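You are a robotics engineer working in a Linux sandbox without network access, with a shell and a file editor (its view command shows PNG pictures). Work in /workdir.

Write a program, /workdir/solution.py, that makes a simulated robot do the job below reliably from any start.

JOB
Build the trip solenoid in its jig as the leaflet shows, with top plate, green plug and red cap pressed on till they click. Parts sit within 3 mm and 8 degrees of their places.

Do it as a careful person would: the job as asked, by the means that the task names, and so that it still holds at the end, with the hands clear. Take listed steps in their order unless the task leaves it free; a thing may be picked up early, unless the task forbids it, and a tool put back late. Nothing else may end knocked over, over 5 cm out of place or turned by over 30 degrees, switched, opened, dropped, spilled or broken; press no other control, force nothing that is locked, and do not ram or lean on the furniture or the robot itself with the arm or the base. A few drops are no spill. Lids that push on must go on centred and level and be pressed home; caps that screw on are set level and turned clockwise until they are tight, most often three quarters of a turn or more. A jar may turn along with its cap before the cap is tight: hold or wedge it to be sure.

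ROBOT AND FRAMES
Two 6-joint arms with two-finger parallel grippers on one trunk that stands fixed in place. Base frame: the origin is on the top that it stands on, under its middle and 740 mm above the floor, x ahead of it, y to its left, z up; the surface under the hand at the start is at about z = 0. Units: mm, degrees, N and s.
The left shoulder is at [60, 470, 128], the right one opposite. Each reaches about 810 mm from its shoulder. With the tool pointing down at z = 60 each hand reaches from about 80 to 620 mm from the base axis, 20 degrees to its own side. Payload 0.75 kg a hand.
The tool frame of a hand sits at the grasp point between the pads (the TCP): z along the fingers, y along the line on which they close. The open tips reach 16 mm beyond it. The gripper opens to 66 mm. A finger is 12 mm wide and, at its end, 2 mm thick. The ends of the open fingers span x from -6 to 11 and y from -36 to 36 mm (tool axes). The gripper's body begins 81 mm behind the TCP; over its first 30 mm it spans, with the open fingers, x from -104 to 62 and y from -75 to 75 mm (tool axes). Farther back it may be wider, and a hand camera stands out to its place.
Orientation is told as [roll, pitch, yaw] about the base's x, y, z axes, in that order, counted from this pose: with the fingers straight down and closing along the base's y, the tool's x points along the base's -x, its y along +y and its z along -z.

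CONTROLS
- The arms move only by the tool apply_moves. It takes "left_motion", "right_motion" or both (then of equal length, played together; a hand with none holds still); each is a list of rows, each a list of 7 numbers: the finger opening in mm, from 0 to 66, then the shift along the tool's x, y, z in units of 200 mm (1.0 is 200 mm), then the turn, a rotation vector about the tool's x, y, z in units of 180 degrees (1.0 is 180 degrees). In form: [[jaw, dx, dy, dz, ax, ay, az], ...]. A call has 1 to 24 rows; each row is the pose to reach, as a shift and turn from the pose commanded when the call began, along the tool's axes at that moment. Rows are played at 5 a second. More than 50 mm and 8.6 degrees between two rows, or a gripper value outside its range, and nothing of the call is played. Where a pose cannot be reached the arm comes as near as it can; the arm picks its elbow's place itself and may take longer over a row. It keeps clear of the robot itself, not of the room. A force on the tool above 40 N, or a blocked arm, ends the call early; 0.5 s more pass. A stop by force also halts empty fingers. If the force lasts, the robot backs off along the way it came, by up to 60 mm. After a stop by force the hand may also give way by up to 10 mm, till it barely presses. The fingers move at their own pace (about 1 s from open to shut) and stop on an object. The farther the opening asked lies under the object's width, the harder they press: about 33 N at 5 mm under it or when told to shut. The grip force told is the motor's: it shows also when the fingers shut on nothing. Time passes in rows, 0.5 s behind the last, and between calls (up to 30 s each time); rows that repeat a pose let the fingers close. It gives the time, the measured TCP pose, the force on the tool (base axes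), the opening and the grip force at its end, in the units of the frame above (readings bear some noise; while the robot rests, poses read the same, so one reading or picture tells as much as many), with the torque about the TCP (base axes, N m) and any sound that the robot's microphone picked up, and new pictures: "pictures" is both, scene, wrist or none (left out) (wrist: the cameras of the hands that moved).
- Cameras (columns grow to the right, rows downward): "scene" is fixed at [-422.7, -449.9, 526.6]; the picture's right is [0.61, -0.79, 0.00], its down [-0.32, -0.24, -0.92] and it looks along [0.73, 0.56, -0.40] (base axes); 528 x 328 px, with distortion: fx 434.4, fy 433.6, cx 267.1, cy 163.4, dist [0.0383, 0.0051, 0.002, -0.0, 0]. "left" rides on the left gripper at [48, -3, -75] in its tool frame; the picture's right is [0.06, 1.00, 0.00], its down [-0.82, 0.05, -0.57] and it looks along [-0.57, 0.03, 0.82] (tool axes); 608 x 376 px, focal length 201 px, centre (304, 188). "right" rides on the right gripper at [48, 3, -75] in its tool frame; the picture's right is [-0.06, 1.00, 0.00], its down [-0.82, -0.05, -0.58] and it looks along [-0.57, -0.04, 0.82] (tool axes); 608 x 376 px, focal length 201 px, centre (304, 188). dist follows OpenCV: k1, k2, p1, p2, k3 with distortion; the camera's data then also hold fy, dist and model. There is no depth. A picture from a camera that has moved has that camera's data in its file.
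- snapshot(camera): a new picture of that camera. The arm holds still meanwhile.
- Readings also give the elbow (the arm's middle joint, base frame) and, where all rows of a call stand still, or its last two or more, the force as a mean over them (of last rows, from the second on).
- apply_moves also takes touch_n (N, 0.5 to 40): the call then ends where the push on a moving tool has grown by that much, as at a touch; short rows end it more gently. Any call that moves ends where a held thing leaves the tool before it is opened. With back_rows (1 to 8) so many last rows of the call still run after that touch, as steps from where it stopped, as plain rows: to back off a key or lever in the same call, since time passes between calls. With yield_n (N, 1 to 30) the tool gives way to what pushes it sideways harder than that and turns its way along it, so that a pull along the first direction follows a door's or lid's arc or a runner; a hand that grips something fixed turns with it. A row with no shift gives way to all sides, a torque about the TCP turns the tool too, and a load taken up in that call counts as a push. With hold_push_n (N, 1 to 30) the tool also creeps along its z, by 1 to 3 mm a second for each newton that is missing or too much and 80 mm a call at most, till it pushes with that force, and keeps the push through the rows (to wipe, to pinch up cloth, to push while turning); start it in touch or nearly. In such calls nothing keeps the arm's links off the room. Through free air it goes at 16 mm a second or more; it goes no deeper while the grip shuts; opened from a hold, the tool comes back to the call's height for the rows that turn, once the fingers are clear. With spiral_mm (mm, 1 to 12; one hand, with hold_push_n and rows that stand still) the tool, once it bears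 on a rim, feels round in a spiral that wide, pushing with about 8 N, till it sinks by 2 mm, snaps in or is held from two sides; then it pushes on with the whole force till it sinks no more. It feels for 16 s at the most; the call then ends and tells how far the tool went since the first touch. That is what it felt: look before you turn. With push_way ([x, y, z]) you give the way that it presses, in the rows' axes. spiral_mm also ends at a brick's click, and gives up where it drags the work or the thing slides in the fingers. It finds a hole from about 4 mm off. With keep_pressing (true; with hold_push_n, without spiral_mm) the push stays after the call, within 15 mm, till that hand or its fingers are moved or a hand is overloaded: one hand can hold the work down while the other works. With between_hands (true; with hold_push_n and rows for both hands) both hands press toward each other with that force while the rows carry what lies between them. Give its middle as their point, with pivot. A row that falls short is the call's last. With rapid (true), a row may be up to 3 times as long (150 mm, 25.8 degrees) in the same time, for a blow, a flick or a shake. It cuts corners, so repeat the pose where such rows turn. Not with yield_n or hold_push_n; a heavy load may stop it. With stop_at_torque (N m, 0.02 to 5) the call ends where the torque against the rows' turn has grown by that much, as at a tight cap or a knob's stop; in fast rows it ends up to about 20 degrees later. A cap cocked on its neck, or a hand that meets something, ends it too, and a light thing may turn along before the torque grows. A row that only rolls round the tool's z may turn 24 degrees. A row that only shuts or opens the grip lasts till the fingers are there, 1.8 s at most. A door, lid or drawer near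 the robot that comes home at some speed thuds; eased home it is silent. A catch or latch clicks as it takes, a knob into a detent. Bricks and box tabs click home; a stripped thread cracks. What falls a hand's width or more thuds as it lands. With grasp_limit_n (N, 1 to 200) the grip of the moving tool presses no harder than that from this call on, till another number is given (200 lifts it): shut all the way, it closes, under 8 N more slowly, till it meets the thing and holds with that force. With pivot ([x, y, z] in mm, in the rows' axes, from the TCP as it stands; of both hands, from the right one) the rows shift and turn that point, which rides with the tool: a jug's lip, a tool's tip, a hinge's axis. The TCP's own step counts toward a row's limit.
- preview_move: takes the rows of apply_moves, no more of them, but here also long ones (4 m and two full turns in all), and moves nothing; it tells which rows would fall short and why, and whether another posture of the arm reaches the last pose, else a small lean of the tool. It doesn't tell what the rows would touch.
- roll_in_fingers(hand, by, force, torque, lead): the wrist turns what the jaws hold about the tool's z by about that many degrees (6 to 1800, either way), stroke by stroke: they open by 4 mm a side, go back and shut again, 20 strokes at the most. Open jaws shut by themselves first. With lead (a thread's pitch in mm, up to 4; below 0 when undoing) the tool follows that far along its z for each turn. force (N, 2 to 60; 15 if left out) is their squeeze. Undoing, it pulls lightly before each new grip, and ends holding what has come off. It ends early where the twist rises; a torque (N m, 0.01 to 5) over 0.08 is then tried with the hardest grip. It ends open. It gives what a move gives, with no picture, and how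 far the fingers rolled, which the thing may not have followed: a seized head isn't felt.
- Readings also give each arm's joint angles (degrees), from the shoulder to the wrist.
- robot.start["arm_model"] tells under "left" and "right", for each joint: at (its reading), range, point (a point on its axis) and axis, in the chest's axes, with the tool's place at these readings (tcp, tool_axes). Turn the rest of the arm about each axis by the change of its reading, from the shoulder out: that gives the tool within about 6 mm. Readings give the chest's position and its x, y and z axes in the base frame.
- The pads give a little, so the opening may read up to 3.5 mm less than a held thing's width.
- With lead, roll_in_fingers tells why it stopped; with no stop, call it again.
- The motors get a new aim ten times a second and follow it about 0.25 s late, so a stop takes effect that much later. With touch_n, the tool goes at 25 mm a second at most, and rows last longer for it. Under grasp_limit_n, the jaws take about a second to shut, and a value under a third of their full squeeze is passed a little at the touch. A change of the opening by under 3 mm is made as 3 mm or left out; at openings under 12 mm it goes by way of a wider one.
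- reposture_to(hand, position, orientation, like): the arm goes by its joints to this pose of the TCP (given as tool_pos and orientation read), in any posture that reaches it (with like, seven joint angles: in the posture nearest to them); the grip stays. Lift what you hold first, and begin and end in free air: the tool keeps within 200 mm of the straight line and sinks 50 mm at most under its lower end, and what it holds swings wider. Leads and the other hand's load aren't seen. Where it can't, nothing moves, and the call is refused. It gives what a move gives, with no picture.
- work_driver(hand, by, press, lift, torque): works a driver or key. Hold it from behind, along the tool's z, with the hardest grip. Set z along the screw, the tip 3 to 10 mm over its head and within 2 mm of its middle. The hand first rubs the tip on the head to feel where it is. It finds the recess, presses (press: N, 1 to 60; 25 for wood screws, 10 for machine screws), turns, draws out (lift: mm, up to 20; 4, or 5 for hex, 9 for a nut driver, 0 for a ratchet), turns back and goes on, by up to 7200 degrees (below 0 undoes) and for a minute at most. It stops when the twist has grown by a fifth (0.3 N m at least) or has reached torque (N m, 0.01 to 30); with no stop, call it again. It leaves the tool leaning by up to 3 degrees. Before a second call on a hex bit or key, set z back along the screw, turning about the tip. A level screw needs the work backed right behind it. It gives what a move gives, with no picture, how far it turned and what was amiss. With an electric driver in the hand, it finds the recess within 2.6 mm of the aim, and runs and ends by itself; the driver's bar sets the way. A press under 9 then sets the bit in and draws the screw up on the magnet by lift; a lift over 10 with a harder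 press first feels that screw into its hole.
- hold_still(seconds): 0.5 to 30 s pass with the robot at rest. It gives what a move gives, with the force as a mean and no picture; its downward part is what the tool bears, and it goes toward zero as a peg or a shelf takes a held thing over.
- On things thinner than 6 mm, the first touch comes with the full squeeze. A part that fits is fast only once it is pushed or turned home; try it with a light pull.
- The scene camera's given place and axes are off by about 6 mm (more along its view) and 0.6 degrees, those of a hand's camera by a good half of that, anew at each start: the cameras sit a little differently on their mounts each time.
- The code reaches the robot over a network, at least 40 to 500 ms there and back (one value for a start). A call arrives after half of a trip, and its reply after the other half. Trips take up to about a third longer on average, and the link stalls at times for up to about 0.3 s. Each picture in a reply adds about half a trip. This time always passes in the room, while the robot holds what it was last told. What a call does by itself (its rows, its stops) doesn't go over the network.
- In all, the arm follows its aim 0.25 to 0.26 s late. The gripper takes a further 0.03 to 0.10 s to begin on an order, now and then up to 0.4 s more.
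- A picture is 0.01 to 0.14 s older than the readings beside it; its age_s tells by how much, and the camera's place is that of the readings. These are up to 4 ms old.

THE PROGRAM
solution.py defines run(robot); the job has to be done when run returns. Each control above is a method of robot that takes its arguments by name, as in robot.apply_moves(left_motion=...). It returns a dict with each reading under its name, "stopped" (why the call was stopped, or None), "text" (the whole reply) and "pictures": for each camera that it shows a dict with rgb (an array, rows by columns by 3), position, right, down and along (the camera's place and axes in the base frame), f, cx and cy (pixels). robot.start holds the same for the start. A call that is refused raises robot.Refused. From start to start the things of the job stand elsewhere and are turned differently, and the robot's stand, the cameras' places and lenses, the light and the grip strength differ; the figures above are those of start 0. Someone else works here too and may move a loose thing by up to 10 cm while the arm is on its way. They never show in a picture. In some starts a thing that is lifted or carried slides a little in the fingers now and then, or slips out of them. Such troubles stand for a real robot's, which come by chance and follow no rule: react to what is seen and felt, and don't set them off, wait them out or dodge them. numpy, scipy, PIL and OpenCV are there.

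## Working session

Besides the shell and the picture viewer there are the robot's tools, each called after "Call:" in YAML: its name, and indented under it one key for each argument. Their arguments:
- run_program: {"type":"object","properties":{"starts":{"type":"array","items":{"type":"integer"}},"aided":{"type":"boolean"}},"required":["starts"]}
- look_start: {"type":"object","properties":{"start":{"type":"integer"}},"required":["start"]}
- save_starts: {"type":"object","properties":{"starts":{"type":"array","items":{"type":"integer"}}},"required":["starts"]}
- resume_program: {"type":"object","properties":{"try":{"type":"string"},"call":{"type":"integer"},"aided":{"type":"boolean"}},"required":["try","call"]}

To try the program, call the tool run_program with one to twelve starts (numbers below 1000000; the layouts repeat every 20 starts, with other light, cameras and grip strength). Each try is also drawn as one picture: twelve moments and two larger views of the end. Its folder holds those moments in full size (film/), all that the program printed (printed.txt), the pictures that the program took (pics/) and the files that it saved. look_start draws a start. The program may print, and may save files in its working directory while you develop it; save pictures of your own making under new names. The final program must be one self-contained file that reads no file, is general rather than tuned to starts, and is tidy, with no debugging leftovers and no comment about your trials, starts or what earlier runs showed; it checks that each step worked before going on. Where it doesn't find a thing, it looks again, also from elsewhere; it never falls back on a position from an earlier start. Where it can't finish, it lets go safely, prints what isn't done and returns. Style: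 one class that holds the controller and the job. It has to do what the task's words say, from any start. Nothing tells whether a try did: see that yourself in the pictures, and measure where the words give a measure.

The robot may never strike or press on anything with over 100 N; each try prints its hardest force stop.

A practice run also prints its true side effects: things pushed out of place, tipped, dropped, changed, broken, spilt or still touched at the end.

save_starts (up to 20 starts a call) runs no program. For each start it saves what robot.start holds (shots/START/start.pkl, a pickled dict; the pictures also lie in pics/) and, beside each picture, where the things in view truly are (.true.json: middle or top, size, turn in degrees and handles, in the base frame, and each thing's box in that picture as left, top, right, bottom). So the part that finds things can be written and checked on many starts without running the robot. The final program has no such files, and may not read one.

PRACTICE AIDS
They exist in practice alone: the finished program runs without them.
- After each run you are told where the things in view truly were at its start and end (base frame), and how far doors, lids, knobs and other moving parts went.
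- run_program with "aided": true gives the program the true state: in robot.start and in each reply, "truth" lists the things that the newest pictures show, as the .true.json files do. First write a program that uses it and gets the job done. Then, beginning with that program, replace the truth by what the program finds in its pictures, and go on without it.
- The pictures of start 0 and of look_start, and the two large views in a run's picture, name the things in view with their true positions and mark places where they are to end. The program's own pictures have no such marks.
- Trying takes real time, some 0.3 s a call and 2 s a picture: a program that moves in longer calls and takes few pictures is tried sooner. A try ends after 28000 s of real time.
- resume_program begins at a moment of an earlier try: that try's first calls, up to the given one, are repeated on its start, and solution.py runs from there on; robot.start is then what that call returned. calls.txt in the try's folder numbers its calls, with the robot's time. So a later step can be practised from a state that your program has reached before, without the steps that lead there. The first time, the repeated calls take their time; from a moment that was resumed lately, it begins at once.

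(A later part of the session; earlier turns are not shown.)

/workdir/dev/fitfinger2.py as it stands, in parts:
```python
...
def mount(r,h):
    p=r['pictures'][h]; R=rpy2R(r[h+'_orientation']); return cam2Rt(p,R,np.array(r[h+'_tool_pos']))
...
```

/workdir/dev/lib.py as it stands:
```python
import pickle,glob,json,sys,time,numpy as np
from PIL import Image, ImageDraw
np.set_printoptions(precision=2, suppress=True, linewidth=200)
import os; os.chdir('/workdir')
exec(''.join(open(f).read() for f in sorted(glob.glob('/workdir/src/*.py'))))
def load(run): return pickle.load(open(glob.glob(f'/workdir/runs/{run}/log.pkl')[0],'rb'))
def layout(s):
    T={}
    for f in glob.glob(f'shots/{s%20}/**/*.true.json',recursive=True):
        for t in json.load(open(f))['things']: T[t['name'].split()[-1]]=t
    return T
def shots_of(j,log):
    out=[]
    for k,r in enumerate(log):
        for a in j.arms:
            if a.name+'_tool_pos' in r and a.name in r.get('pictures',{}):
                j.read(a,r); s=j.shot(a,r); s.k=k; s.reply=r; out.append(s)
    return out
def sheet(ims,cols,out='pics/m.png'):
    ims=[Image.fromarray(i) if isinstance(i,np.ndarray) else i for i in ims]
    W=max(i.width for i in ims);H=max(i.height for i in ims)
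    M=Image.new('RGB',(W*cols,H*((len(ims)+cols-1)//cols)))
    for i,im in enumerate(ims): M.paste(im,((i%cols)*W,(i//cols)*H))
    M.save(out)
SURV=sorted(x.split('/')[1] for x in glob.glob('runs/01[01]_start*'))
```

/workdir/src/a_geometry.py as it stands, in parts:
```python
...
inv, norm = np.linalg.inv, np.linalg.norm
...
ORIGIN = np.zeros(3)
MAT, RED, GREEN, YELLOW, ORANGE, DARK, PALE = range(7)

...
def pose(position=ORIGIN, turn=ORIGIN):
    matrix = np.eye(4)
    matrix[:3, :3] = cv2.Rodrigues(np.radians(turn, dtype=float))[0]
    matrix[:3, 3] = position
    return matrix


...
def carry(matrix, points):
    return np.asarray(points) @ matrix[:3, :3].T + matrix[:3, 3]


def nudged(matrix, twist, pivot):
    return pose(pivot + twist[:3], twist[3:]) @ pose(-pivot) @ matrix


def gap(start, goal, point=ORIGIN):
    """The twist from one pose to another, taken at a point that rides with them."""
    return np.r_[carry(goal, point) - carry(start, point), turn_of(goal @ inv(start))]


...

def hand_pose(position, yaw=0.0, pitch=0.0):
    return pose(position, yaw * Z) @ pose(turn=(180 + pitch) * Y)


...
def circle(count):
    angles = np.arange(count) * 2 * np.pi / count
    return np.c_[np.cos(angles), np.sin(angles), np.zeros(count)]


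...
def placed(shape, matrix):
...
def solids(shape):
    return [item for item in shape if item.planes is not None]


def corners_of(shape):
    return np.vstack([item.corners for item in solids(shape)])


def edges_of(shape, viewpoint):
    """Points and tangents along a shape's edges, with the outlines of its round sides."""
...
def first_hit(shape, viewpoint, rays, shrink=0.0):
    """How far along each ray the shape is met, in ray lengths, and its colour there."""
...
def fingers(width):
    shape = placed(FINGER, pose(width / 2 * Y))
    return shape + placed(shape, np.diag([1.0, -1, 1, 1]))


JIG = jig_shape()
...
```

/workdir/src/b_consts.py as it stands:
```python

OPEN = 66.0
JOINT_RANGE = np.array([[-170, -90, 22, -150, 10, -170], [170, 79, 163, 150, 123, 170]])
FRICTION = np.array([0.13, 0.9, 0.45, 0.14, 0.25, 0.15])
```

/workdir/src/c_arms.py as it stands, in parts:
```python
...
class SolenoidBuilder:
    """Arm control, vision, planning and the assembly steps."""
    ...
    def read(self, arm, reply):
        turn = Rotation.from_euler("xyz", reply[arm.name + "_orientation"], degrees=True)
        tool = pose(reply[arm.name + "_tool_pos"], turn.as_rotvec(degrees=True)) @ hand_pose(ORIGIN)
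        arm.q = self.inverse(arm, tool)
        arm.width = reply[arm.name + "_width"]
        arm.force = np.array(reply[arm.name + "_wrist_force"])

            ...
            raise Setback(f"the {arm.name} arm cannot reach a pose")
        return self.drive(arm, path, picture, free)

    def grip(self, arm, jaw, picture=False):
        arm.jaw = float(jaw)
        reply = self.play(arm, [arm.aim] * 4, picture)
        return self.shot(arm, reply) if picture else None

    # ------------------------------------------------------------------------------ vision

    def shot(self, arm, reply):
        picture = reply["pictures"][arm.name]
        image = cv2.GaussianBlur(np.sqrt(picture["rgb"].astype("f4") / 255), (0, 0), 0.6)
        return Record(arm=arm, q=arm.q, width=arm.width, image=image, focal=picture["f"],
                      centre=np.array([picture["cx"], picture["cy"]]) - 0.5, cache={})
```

View /workdir/pics/m.png

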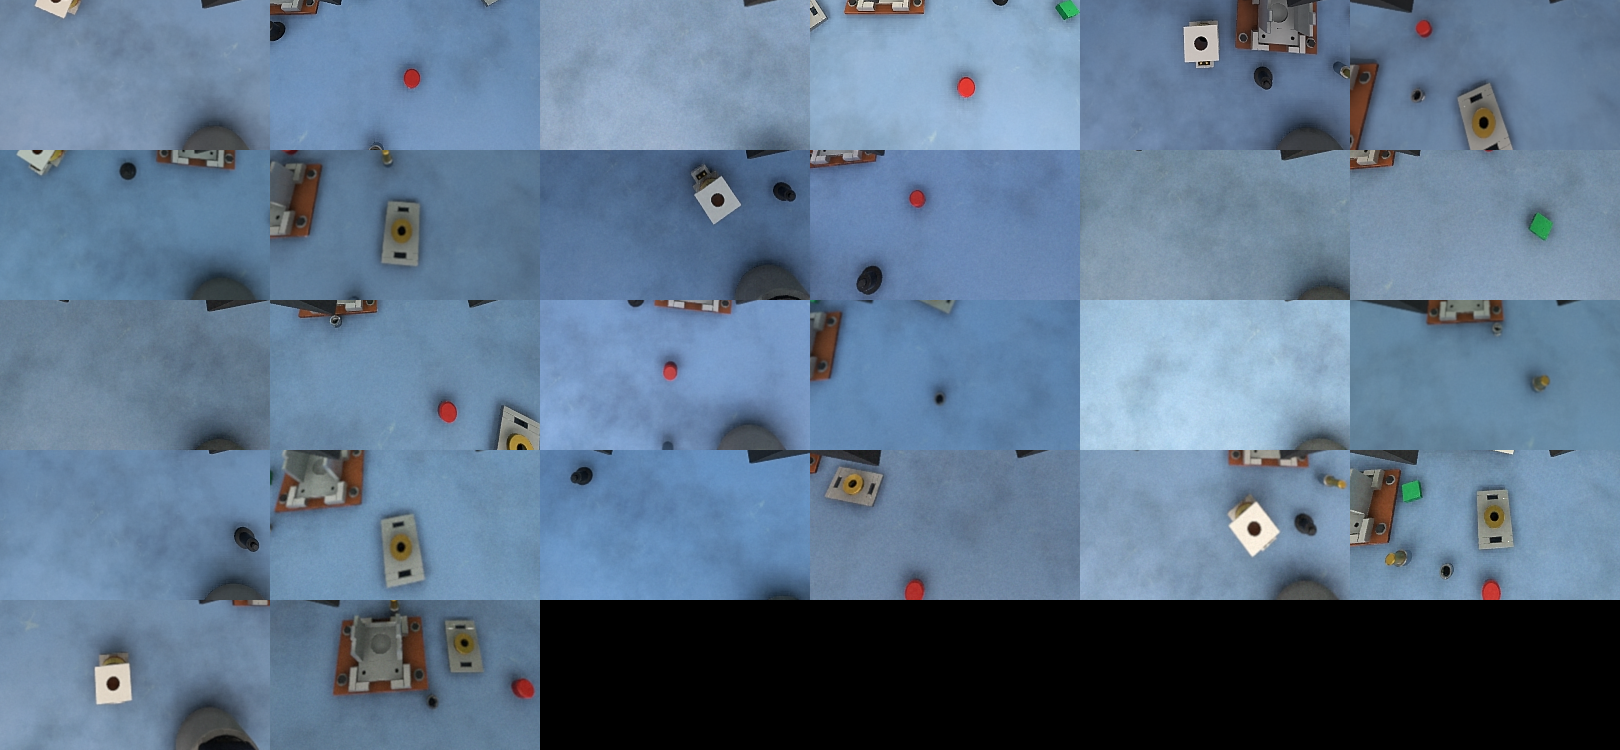

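```bash
cd /workdir; sed -i 's/^MAT, RED, GREEN, YELLOW, ORANGE, DARK, PALE = range(7)/MAT, RED, GREEN, YELLOW, ORANGE, DARK, PALE, STEEL = range(8)/' src/a_geometry.py
python - <<'E'
s=open('/workdir/src/c_arms.py').read()
i=s.index('    # ------------------------------------------------------------------------------ vision')
open('/workdir/src/c_arms.py','w').write(s[:i].rstrip()+'\n')
E
cat > src/d_vision.py <<'E'

    # ------------------------------------------------------------------------------ vision

    def shot(self, arm, reply):
        picture = reply["pictures"][arm.name]
        return Record(arm=arm, q=arm.q, width=arm.width, rgb=picture["rgb"], focal=picture["f"],
                      centre=np.array([picture["cx"], picture["cy"]]) - 0.5, labels=None, edges=None)

    @staticmethod
    def tones(shot, blur=0.6):
        return cv2.GaussianBlur(np.sqrt(shot.rgb.astype("f4") / 255), (0, 0), blur)

    def labels(self, shot):
        """Each pixel's colour class, judged against the mat's own tint."""
        if shot.labels is None:
            tones = self.tones(shot, 0.8) + 0.01
            some = tones[::4, ::4].reshape(-1, 3)
            mat = some[(some[:, 2] > 1.1 * some[:, 0]) & (some[:, 2] > 0.55)]
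            if len(mat) > 100:
                tones *= MAT_TONE / np.median(mat, 0)
            red, green, blue = np.log(tones).transpose(2, 0, 1)
            u, v = red - green + 0.06, green - blue + 0.05
            hue, vivid = np.degrees(np.arctan2(v, u)), np.hypot(u, v) > 0.24
            shot.labels = np.select(
                [tones.max(2) < 0.42, vivid & (abs(hue) < 20), vivid & (hue >= 20) & (hue < 55),
                 vivid & (hue >= 55) & (hue < 110), vivid & (hue >= 110), tones.max(2) < 0.55,
                 u + v > -0.02], [DARK, RED, ORANGE, YELLOW, GREEN, DARK, PALE], MAT).astype("u1")
        return shot.labels

    def edge_maps(self, shot):
        """How clear an edge lies at each pixel, for eight directions of its normal."""
        if shot.edges is None:
            tones, maps = self.tones(shot, 0.8), []
            dx, dy = cv2.Sobel(tones, -1, 1, 0), cv2.Sobel(tones, -1, 0, 1)
            xx, xy, yy = (cv2.transform(a * b, np.ones((1, 3))) for a, b in ((dx, dx), (dx, dy), (dy, dy)))
            for c, s in circle(16)[:8, :2].tolist():
                maps.append(np.sqrt(abs(c * c * xx + 2 * c * s * xy + s * s * yy)))
            shot.edges = np.array([cv2.GaussianBlur(np.clip(maps[k] - maps[k - 4], 0, 0.4), (0, 0), 1.0) * 600
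                                   for k in range(8)]).astype("u1")
        return shot.edges

    def view(self, shot, blockers=(), tool=None):
        """A shot with its camera's pose and with what may stand in the way, fingers included."""
        tool = self.tool(shot.arm, shot.q) if tool is None else tool
        return Record(shot=shot, camera=tool @ shot.arm.mount,
                      blockers=solids(blockers) + placed(solids(fingers(shot.width)), tool))

    @staticmethod
    def project(view, points):
        local = carry(inv(view.camera), points)
        return local[..., :2] / np.maximum(local[..., 2:], 1e-3) * view.shot.focal + view.shot.centre

    @staticmethod
    def rays(view, pixels):
        flat = (np.asarray(pixels, float) - view.shot.centre) / view.shot.focal
        return np.c_[flat, np.ones(len(flat))] @ view.camera[:3, :3].T

    @staticmethod
    def framed(view, pixels, margin=3):
        return ((pixels > margin) & (pixels < np.array(view.shot.rgb.shape[1::-1]) - 1 - margin)).all(-1)

    def outline(self, view, shape, every=1):
        """The visible edge points of a shape, with their pixels and their normals in the picture."""
        eye = view.camera[:3, 3]
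        points, tangents = (array[::every] for array in edges_of(shape, eye))
        pixels = self.project(view, points)
        along = self.project(view, points + 0.1 * tangents) - pixels
        seen = self.framed(view, pixels) & (norm(along, axis=1) > 0.01)
        seen[seen] = first_hit(shape, eye, points[seen] - eye, 0.25)[0] > 1
        seen[seen] = first_hit(view.blockers, eye, points[seen] - eye, 0.1)[0] > 1
        along = along[seen] / norm(along[seen], axis=1)[:, None]
        return points[seen], pixels[seen], along[:, ::-1] * (1, -1)

    def search(self, views, shape, guesses, shifts):
        """The guess and shift whose edges match best, as (score, pose)."""
        best = (0.0, guesses[0])
        every = max(1, sum(len(item.points) for item in shape) // 350)
        for guess in guesses:
            total, count = np.zeros(len(shifts)), 8
            for view in views:
                points, _, normals = self.outline(view, placed(shape, guess), every)
                pixels = self.project(view, points + shifts[:, None]).round().astype(int)
                inside = self.framed(view, pixels, 0)
                bins = np.round(np.arctan2(normals[:, 1], normals[:, 0]) * 8 / np.pi).astype(int) % 8
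                total += (self.edge_maps(view.shot)[bins, pixels[..., 1] * inside, pixels[..., 0] * inside]
                          * inside).sum(1)
                count += len(points)
            if total.max() / count > best[0]:
                best = (total.max() / count, pose(shifts[total.argmax()]) @ guess)
        return best

    @staticmethod
    def nearest_edges(tones, pixels, normals, reach):
        """Along each normal: how far off the likeliest edge lies, and its contrast."""
        steps = np.arange(-reach - 1.5, reach + 1.6, 0.5)
        profile = 0
        for aside in (-1, 0, 1):
            at = (pixels + aside * normals[:, ::-1] * (1, -1))[:, None] + steps[:, None] * normals[:, None]
            profile += cv2.remap(tones, at.astype("f4"), None, cv2.INTER_CUBIC, borderMode=cv2.BORDER_REPLICATE) / 3
        contrast = norm(profile[:, 2:] - profile[:, :-2], axis=2)
        before, middle, after, steps = contrast[:, :-2], contrast[:, 1:-1], contrast[:, 2:], steps[2:-2]
        merit = (middle > before) * (middle >= after) * np.sqrt(middle) * np.exp(-1.4 * (steps / reach) ** 2)
        peak = np.arange(len(pixels)), merit.argmax(1)
        bend = np.minimum(before[peak] - 2 * middle[peak] + after[peak], -1e-6)
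        return (steps[peak[1]] + np.clip(0.25 * (before[peak] - after[peak]) / bend, -0.5, 0.5),
                middle[peak] * (merit[peak] > 0))

    def fit(self, views, shape, guess, spread, pivot, prior=None, reaches=(4, 3, 2, 2, 1.5, 1.5)):
        """Fits a shape's pose to the edges in the views.

        Spread is how far the twist about the pivot may stray from the prior. The result holds the
        pose, the weight of the evidence on that twist, and the share of edge points confirmed.
        """
        prior = guess if prior is None else prior
        stiffness = np.diag(np.asarray(spread, float) ** -2)
        point, tones = carry(inv(prior), pivot), [self.tones(view.shot) for view in views]
        result = Record(pose=guess, weight=np.zeros((6, 6)), support=0.0, count=0)
        for turn, reach in enumerate(reaches):
            if turn % 3 == 0:
                body = placed(shape, result.pose)
                outlines = [self.outline(view, body) for view in views]
                outlines = [(carry(inv(result.pose), points), normals) for points, _, normals in outlines]
            centre, rows = carry(result.pose, point), []
            for view, image, (points, normals) in zip(views, tones, outlines):
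                if len(points):
                    points = carry(result.pose, points)
                    pixels = self.project(view, points)
                    slope = np.array([((self.project(view, points + 0.01 * axis) - pixels) * normals).sum(1)
                                      for axis in (X, Y, Z)]).T / 0.01
                    rows.append(np.column_stack([slope, np.radians(np.cross(points - centre, slope)),
                                                 *self.nearest_edges(image, pixels, normals, reach)]))
            if not rows:
                break
            rows = np.vstack(rows)
            slopes, offsets, trust = rows[:, :6], rows[:, 6], np.clip((rows[:, 7] - 0.012) / 0.05, 0, 1)
            twist, strayed = np.zeros(6), gap(prior, result.pose, point)
            for _ in range(4):
                weights = trust / (1 + ((offsets - slopes @ twist) / (0.3 * reach)) ** 2)
                result.weight = slopes.T @ (slopes * weights[:, None])
                twist = np.linalg.solve(result.weight + stiffness,
                                        slopes.T @ (weights * offsets) - stiffness @ strayed)
            result.pose = nudged(result.pose, twist, centre)
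            result.support = np.mean((abs(offsets - slopes @ twist) < 0.7) & (trust > 0.1))
            result.count = len(rows)
        return result

    def likeness(self, view, shape):
        """How well the colours match the shape and the mat round it, and how many pixels show it."""
        corners = self.project(view, corners_of(shape))
        low, high = corners.min(0), corners.max(0)
        margin = 2 + 0.15 * (high - low).min()
        axes = [np.linspace(a - margin, b + margin, 32) for a, b in zip(low, high)]
        pixels = np.stack(np.meshgrid(*axes), -1).reshape(-1, 2)
        pixels = pixels[self.framed(view, pixels, 0)]
        rays, eye = self.rays(view, pixels), view.camera[:3, 3]
        depth, colour = first_hit(shape, eye, rays)
        clear = first_hit(view.blockers, eye, rays)[0] >= depth
        inside, around = clear & (colour != MAT), clear & (colour == MAT)
        if inside.sum() < max(30, 0.4 * (colour != MAT).sum()) or len(pixels) < 500:
            return 0.0, 0.0
        seen = self.labels(view.shot)[pixels[:, 1].round().astype(int), pixels[:, 0].round().astype(int)]
        agree = RESEMBLANCE[colour, seen]
        groups = [inside & (colour == kind) for kind in np.unique(colour[inside])]
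        match = np.average([agree[group].mean() for group in groups], weights=[group.sum() ** 0.5 for group in groups])
        return (match * (0.3 + 0.7 * agree[around].mean() if around.any() else 1),
                inside.sum() * np.prod(high - low + 2 * margin) / 32 ** 2)

    def blobs(self, view, colours, height, join=1):
        """Patches of these colours as (place at that height, area in square mm, area in pixels)."""
        mask = np.isin(self.labels(view.shot), colours).astype("u1")
        mask = cv2.morphologyEx(mask, cv2.MORPH_CLOSE, np.ones((join, join)))
        _, _, stats, middles = cv2.connectedComponentsWithStats(mask)
        eye, found = view.camera[:3, 3], []
        for ray, pixels in zip(self.rays(view, middles[1:]), stats[1:, cv2.CC_STAT_AREA]):
            if pixels >= 10 and ray[2] < -0.4 * norm(ray):
                depth = (height - eye[2]) / ray[2]
                if first_hit(view.blockers, eye, ray[None])[0][0] > depth:
                    found.append((eye + depth * ray, pixels * (depth / view.shot.focal) ** 2 / norm(ray), pixels))
        return found

    # ------------------------------------------------------------------------- calibration

    def calibrate_mount(self, arm, shots):
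        """Finds the camera's true place on the hand from the fingers' edges."""
        shape = [item for item in fingers(shots[0].width) if item.planes is None]
        views = [Record(shot=shot, camera=arm.mount, blockers=[]) for shot in shots]
        _, guess = self.search(views, shape, [np.eye(4)], grid(10, 9, 10, 1.25))
        found = self.fit(views, shape, guess, (4, 4, 4, 0.3, 0.3, 0.3), arm.mount[:3, 3], np.eye(4))
        arm.mount = inv(found.pose) @ arm.mount
        return found

    def assembly(self):
        """The jig with the parts that sit in it, in the jig's frame."""
        return sum((placed(PARTS[name].shape, seat) for name, seat in self.seated.items()), JIG)

    def sight_jig(self, shot, blockers=(), slack=1.0):
        """The jig's pose as this shot's arm has to take it here; None if it is not seen well.

        Each sighting also refines the arms' joint offsets and the jig's place.
        """
        view, shape = self.view(shot, blockers), self.assembly()
        eye, middle = view.camera[:3, 3], carry(self.jig, 30 * Z)
        shifts = grid(5, 5, 3, 1) * slack * np.sqrt(norm(middle - eye) / 150)
        turns = [ORIGIN] if slack < 2 else grid(1, 1, 1, 1)[::2] * slack
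        _, guess = self.search([view], shape, [nudged(self.jig, np.r_[ORIGIN, turn], middle) for turn in turns], shifts)
        found = self.fit([view], shape, guess, slack * np.array([4, 4, 4, 1.2, 1.2, 1.2]), middle, self.jig,
                         (5, 4, 3, 2, 2, 1.5, 1.5))
        shot.found = found
        if found.support < 0.4 or found.count < 150:
            return None
        noise = inv(found.weight / 4 + 1e-4 * np.eye(6)) + np.diag([1.2, 1.2, 1.2, 0.4, 0.4, 0.4]) ** 2
        tool = self.tool(shot.arm, shot.q)
        self.sightings.append((shot.arm, shot.q, inv(tool) @ found.pose, inv(np.linalg.cholesky(noise))))
        return found.pose

    def calibrate_joints(self):
        """Solves for the joint offsets of both arms and the jig's place from all sightings."""
        def misfit(values):
            self.arms[0].offsets, self.arms[1].offsets = values[:6], values[6:12]
            self.jig = pose((*values[12:], 0))
            return np.concatenate([values[:12] / 2.5] + [
                weight @ gap(self.jig, self.tool(arm, q) @ seen, 30 * Z) for arm, q, seen, weight in self.sightings])

        start = np.r_[self.arms[0].offsets, self.arms[1].offsets, self.jig[:2, 3]]
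        return misfit(least_squares(misfit, start, loss="soft_l1", f_scale=2, diff_step=None, max_nfev=12).x)
E
cat >> src/a_geometry.py <<'E'
E
python - <<'E'
s=open('/workdir/src/a_geometry.py').read()
s=s.replace('''def hand_pose(''','''def grid(x, y, z, step):
    """Points this far apart that fill a box of these half sizes."""
    axes = [np.arange(-int(half / step), int(half / step) + 1) * float(step) for half in (x, y, z)]
    return np.array(list(itertools.product(*axes)))


def hand_pose(''')
open('/workdir/src/a_geometry.py','w').write(s)
E
cat >> src/b_consts.py <<'E'

MAT_TONE = np.array([0.645, 0.73, 0.805], "f4")
# Rows: the colour that a surface has. Columns: the class that its pixels may be given.
RESEMBLANCE = np.array([
    # MAT RED GREEN YELLOW ORANGE DARK PALE
    [1.0, 0.0, 0.0, 0.0, 0.0, 0.2, 0.3],
    [0.0, 1.0, 0.0, 0.0, 0.4, 0.2, 0.1],
    [0.0, 0.0, 1.0, 0.1, 0.0, 0.3, 0.0],
    [0.0, 0.0, 0.2, 1.0, 0.6, 0.3, 0.3],
    [0.0, 0.7, 0.0, 0.6, 1.0, 0.6, 0.2],
    [0.1, 0.0, 0.0, 0.1, 0.1, 1.0, 0.2],
    [0.3, 0.0, 0.0, 0.3, 0.2, 0.2, 1.0],
    [0.6, 0.0, 0.0, 0.2, 0.1, 0.9, 1.0]])
PARTS = {}
E
cat >> dev/lib.py <<'E'
PAL=np.array([[40,60,120],[255,0,0],[0,255,0],[255,255,0],[255,140,0],[0,0,0],[230,230,230]],'u1')
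def overlay(j,view,shape,half=None,size=400,centre=None,labels=False):
    P,uv,n=j.outline(view,shape)
    off,g=j.nearest_edges(j.tones(view.shot),uv,n,1.5) if len(uv) else ([],[])
    if not len(uv): half=half or 150; centre=(304,188) if centre is None else centre
    u,v=(uv.max(0)+uv.min(0))/2 if centre is None else centre
    half=half or (uv.max(0)-uv.min(0)).max()*.65+4; sc=size/2/half
    M=np.array([[-sc,0,(u+half)*sc],[0,-sc,(v+half)*sc]],float)
    src=PAL[j.labels(view.shot)] if labels else (255*(view.shot.rgb/255.)**.75).astype('uint8')
    im=cv2.warpAffine(src,M,(size,size),flags=cv2.INTER_CUBIC)
    for p,o,gg in zip(uv,off,g):
        a=M@[*p,1]; cv2.circle(im,(int(a[0]*16),int(a[1]*16)),13,(0,255,0) if abs(o)<.7 and gg>.017 else (255,0,255),-1,cv2.LINE_AA,4)
    return im
def txt(im,t):
    cv2.putText(im,str(t),(3,13),0,.45,(0,0,0),3,cv2.LINE_AA); cv2.putText(im,str(t),(3,13),0,.45,(255,255,0),1,cv2.LINE_AA); return im
E
cat > dev/v1.py <<'E'
exec(open('/workdir/dev/lib.py').read())
ims=[]
for run in SURV:
    log=load(run); j=SolenoidBuilder(Record(start=log[0])); S=shots_of(j,log)
    for a in j.arms:
        m0=a.mount.copy(); t=time.time(); sh=[s for s in S if s.arm is a]
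        f=j.calibrate_mount(a,sh[1:4]); m1=a.mount.copy(); a.mount=m0; f2=j.calibrate_mount(a,sh[4:7])
        print(run,a.name,gap(m0,m1),gap(m1,a.mount),round(f.support,2),f.count,round(time.time()-t,2))
    s=S[14]; v=j.view(s); lab=PAL[j.labels(s)].copy()
    px=np.stack(np.meshgrid(np.arange(0,608,2),np.arange(0,376,2)),-1).reshape(-1,2)
    d=np.isfinite(first_hit(v.blockers,v.camera[:3,3],j.rays(v,px))[0]).reshape(188,304).repeat(2,0).repeat(2,1)
    lab[d]=lab[d]//2+[60,0,60]; ims.append(lab[::-1,::-1].copy())
sheet(ims[:9],3)
E
python dev/v1.py
```

```text
010_start0 left [-0.21 -0.56 -1.65  0.08 -0.33 -0.11] [ 0.    0.04 -0.01  0.02 -0.    0.01] 0.97 534 0.48
010_start0 right [ 0.11  2.73  1.68  0.07 -0.12  0.24] [ 0.01 -0.    0.01 -0.01 -0.01  0.  ] 0.97 534 0.41
011_start21 left [-1.16 -1.05  0.34 -0.04  0.29 -0.42] [ 0.01  0.05 -0.    0.02 -0.    0.01] 0.97 534 0.42
011_start21 right [-0.35  2.05  3.68 -0.08 -0.01  0.29] [-0.    0.02  0.    0.01  0.    0.  ] 0.97 534 0.42
011_start22 left [-1.48  0.69  0.78  0.02 -0.13 -0.58] [ 0.01  0.01  0.    0.   -0.01  0.01] 0.97 534 0.41
011_start22 right [-2.28 -1.14  0.42  0.04  0.16  0.45] [ 0.01 -0.05  0.01 -0.01 -0.01 -0.02] 0.97 534 0.43
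011_start24 left [ 3.64 -1.81 -6.67  0.09  0.19 -0.09] [ 0.01 -0.12  0.01 -0.04 -0.01 -0.03] 0.96 534 0.42
011_start24 right [3.63 1.02 0.21 0.22 0.4  0.15] [ 0.03  0.04  0.03 -0.   -0.04  0.04] 0.96 534 0.42
011_start27 left [-1.18  1.36 -0.43 -0.24 -0.   -0.46] [ 0.03 -0.01  0.02 -0.01 -0.03 -0.  ] 0.97 534 0.42
011_start27 right [ 2.39  1.46 -3.17 -0.07 -0.02  0.01] [ 0.01  0.02  0.02  0.   -0.01  0.01] 0.98 534 0.43
011_start29 left [-2.35 -2.31  2.05 -0.05  0.   -0.33] [ 0.01  0.01 -0.   -0.   -0.01  0.01] 0.96 534 0.42
011_start29 right [ 0.15 -0.37 -1.26  0.03  0.    0.25] [ 0.   -0.03  0.01 -0.01 -0.   -0.  ] 0.97 534 0.41
011_start32 left [-3.25  0.67  0.36 -0.13  0.13 -0.24] [-0.04  0.12  0.31  0.06 -0.03  0.03] 0.93 534 0.4
011_start32 right [-2.67 -0.75 -3.12  0.44 -0.24 -0.06] [-0.   -0.    0.   -0.01  0.    0.  ] 0.97 534 0.41
011_start33 left [ 0.05 -3.44 -2.56 -0.06  0.54 -0.18] [-0.01 -0.01 -0.02 -0.    0.01  0.01] 0.97 534 0.43
011_start33 right [ 1.42 -1.52  0.4   0.15  0.3   0.08] [ 0.03  0.08  0.04  0.02 -0.05  0.04] 0.95 534 0.4
011_start34 left [-0.2  -1.09  3.41 -0.3   0.1   0.08] [ 0.02  0.03  0.02 -0.   -0.02  0.01] 0.97 534 0.4
011_start34 right [-2.19  4.14 -5.81  0.01  0.05  0.15] [-0.02 -0.04 -0.03 -0.02  0.02 -0.02] 0.95 534 0.4
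011_start35 left [ 0.08  1.83  2.88  0.38 -0.24  0.01] [-0.01 -0.06 -0.01 -0.02  0.   -0.02] 0.96 534 0.4
011_start35 right [-2.31  1.01 -0.11  0.05  0.08  0.04] [-0.01 -0.11 -0.01 -0.05  0.01 -0.03] 0.94 534 0.42
011_start36 left [-3.68  1.66 -1.01 -0.13  0.27 -0.14] [ 0.01  0.03 -0.    0.01 -0.01  0.01] 0.97 534 0.41
011_start36 right [-5.11  1.36 -0.16  0.31 -0.35 -0.12] [ 0.   -0.   -0.   -0.01  0.    0.01] 0.97 534 0.4
011_start37 left [-2.58 -2.4   2.65 -0.04  0.1  -0.32] [ 0.01 -0.01  0.01 -0.01 -0.02 -0.  ] 0.96 534 0.41
011_start37 right [-2.09 -1.12 -2.53  0.53 -0.42  0.14] [-0.   -0.06  0.   -0.02 -0.   -0.01] 0.97 534 0.4
011_start39 left [ 0.71 -2.71  1.89  0.19 -0.1  -0.16] [-0.01  0.12 -0.01  0.02  0.01  0.04] 0.97 534 0.41
011_start39 right [-0.49 -0.81  0.55 -0.1  -0.21  0.09] [-0.03 -0.04 -0.03 -0.02  0.03 -0.02] 0.96 534 0.4
```

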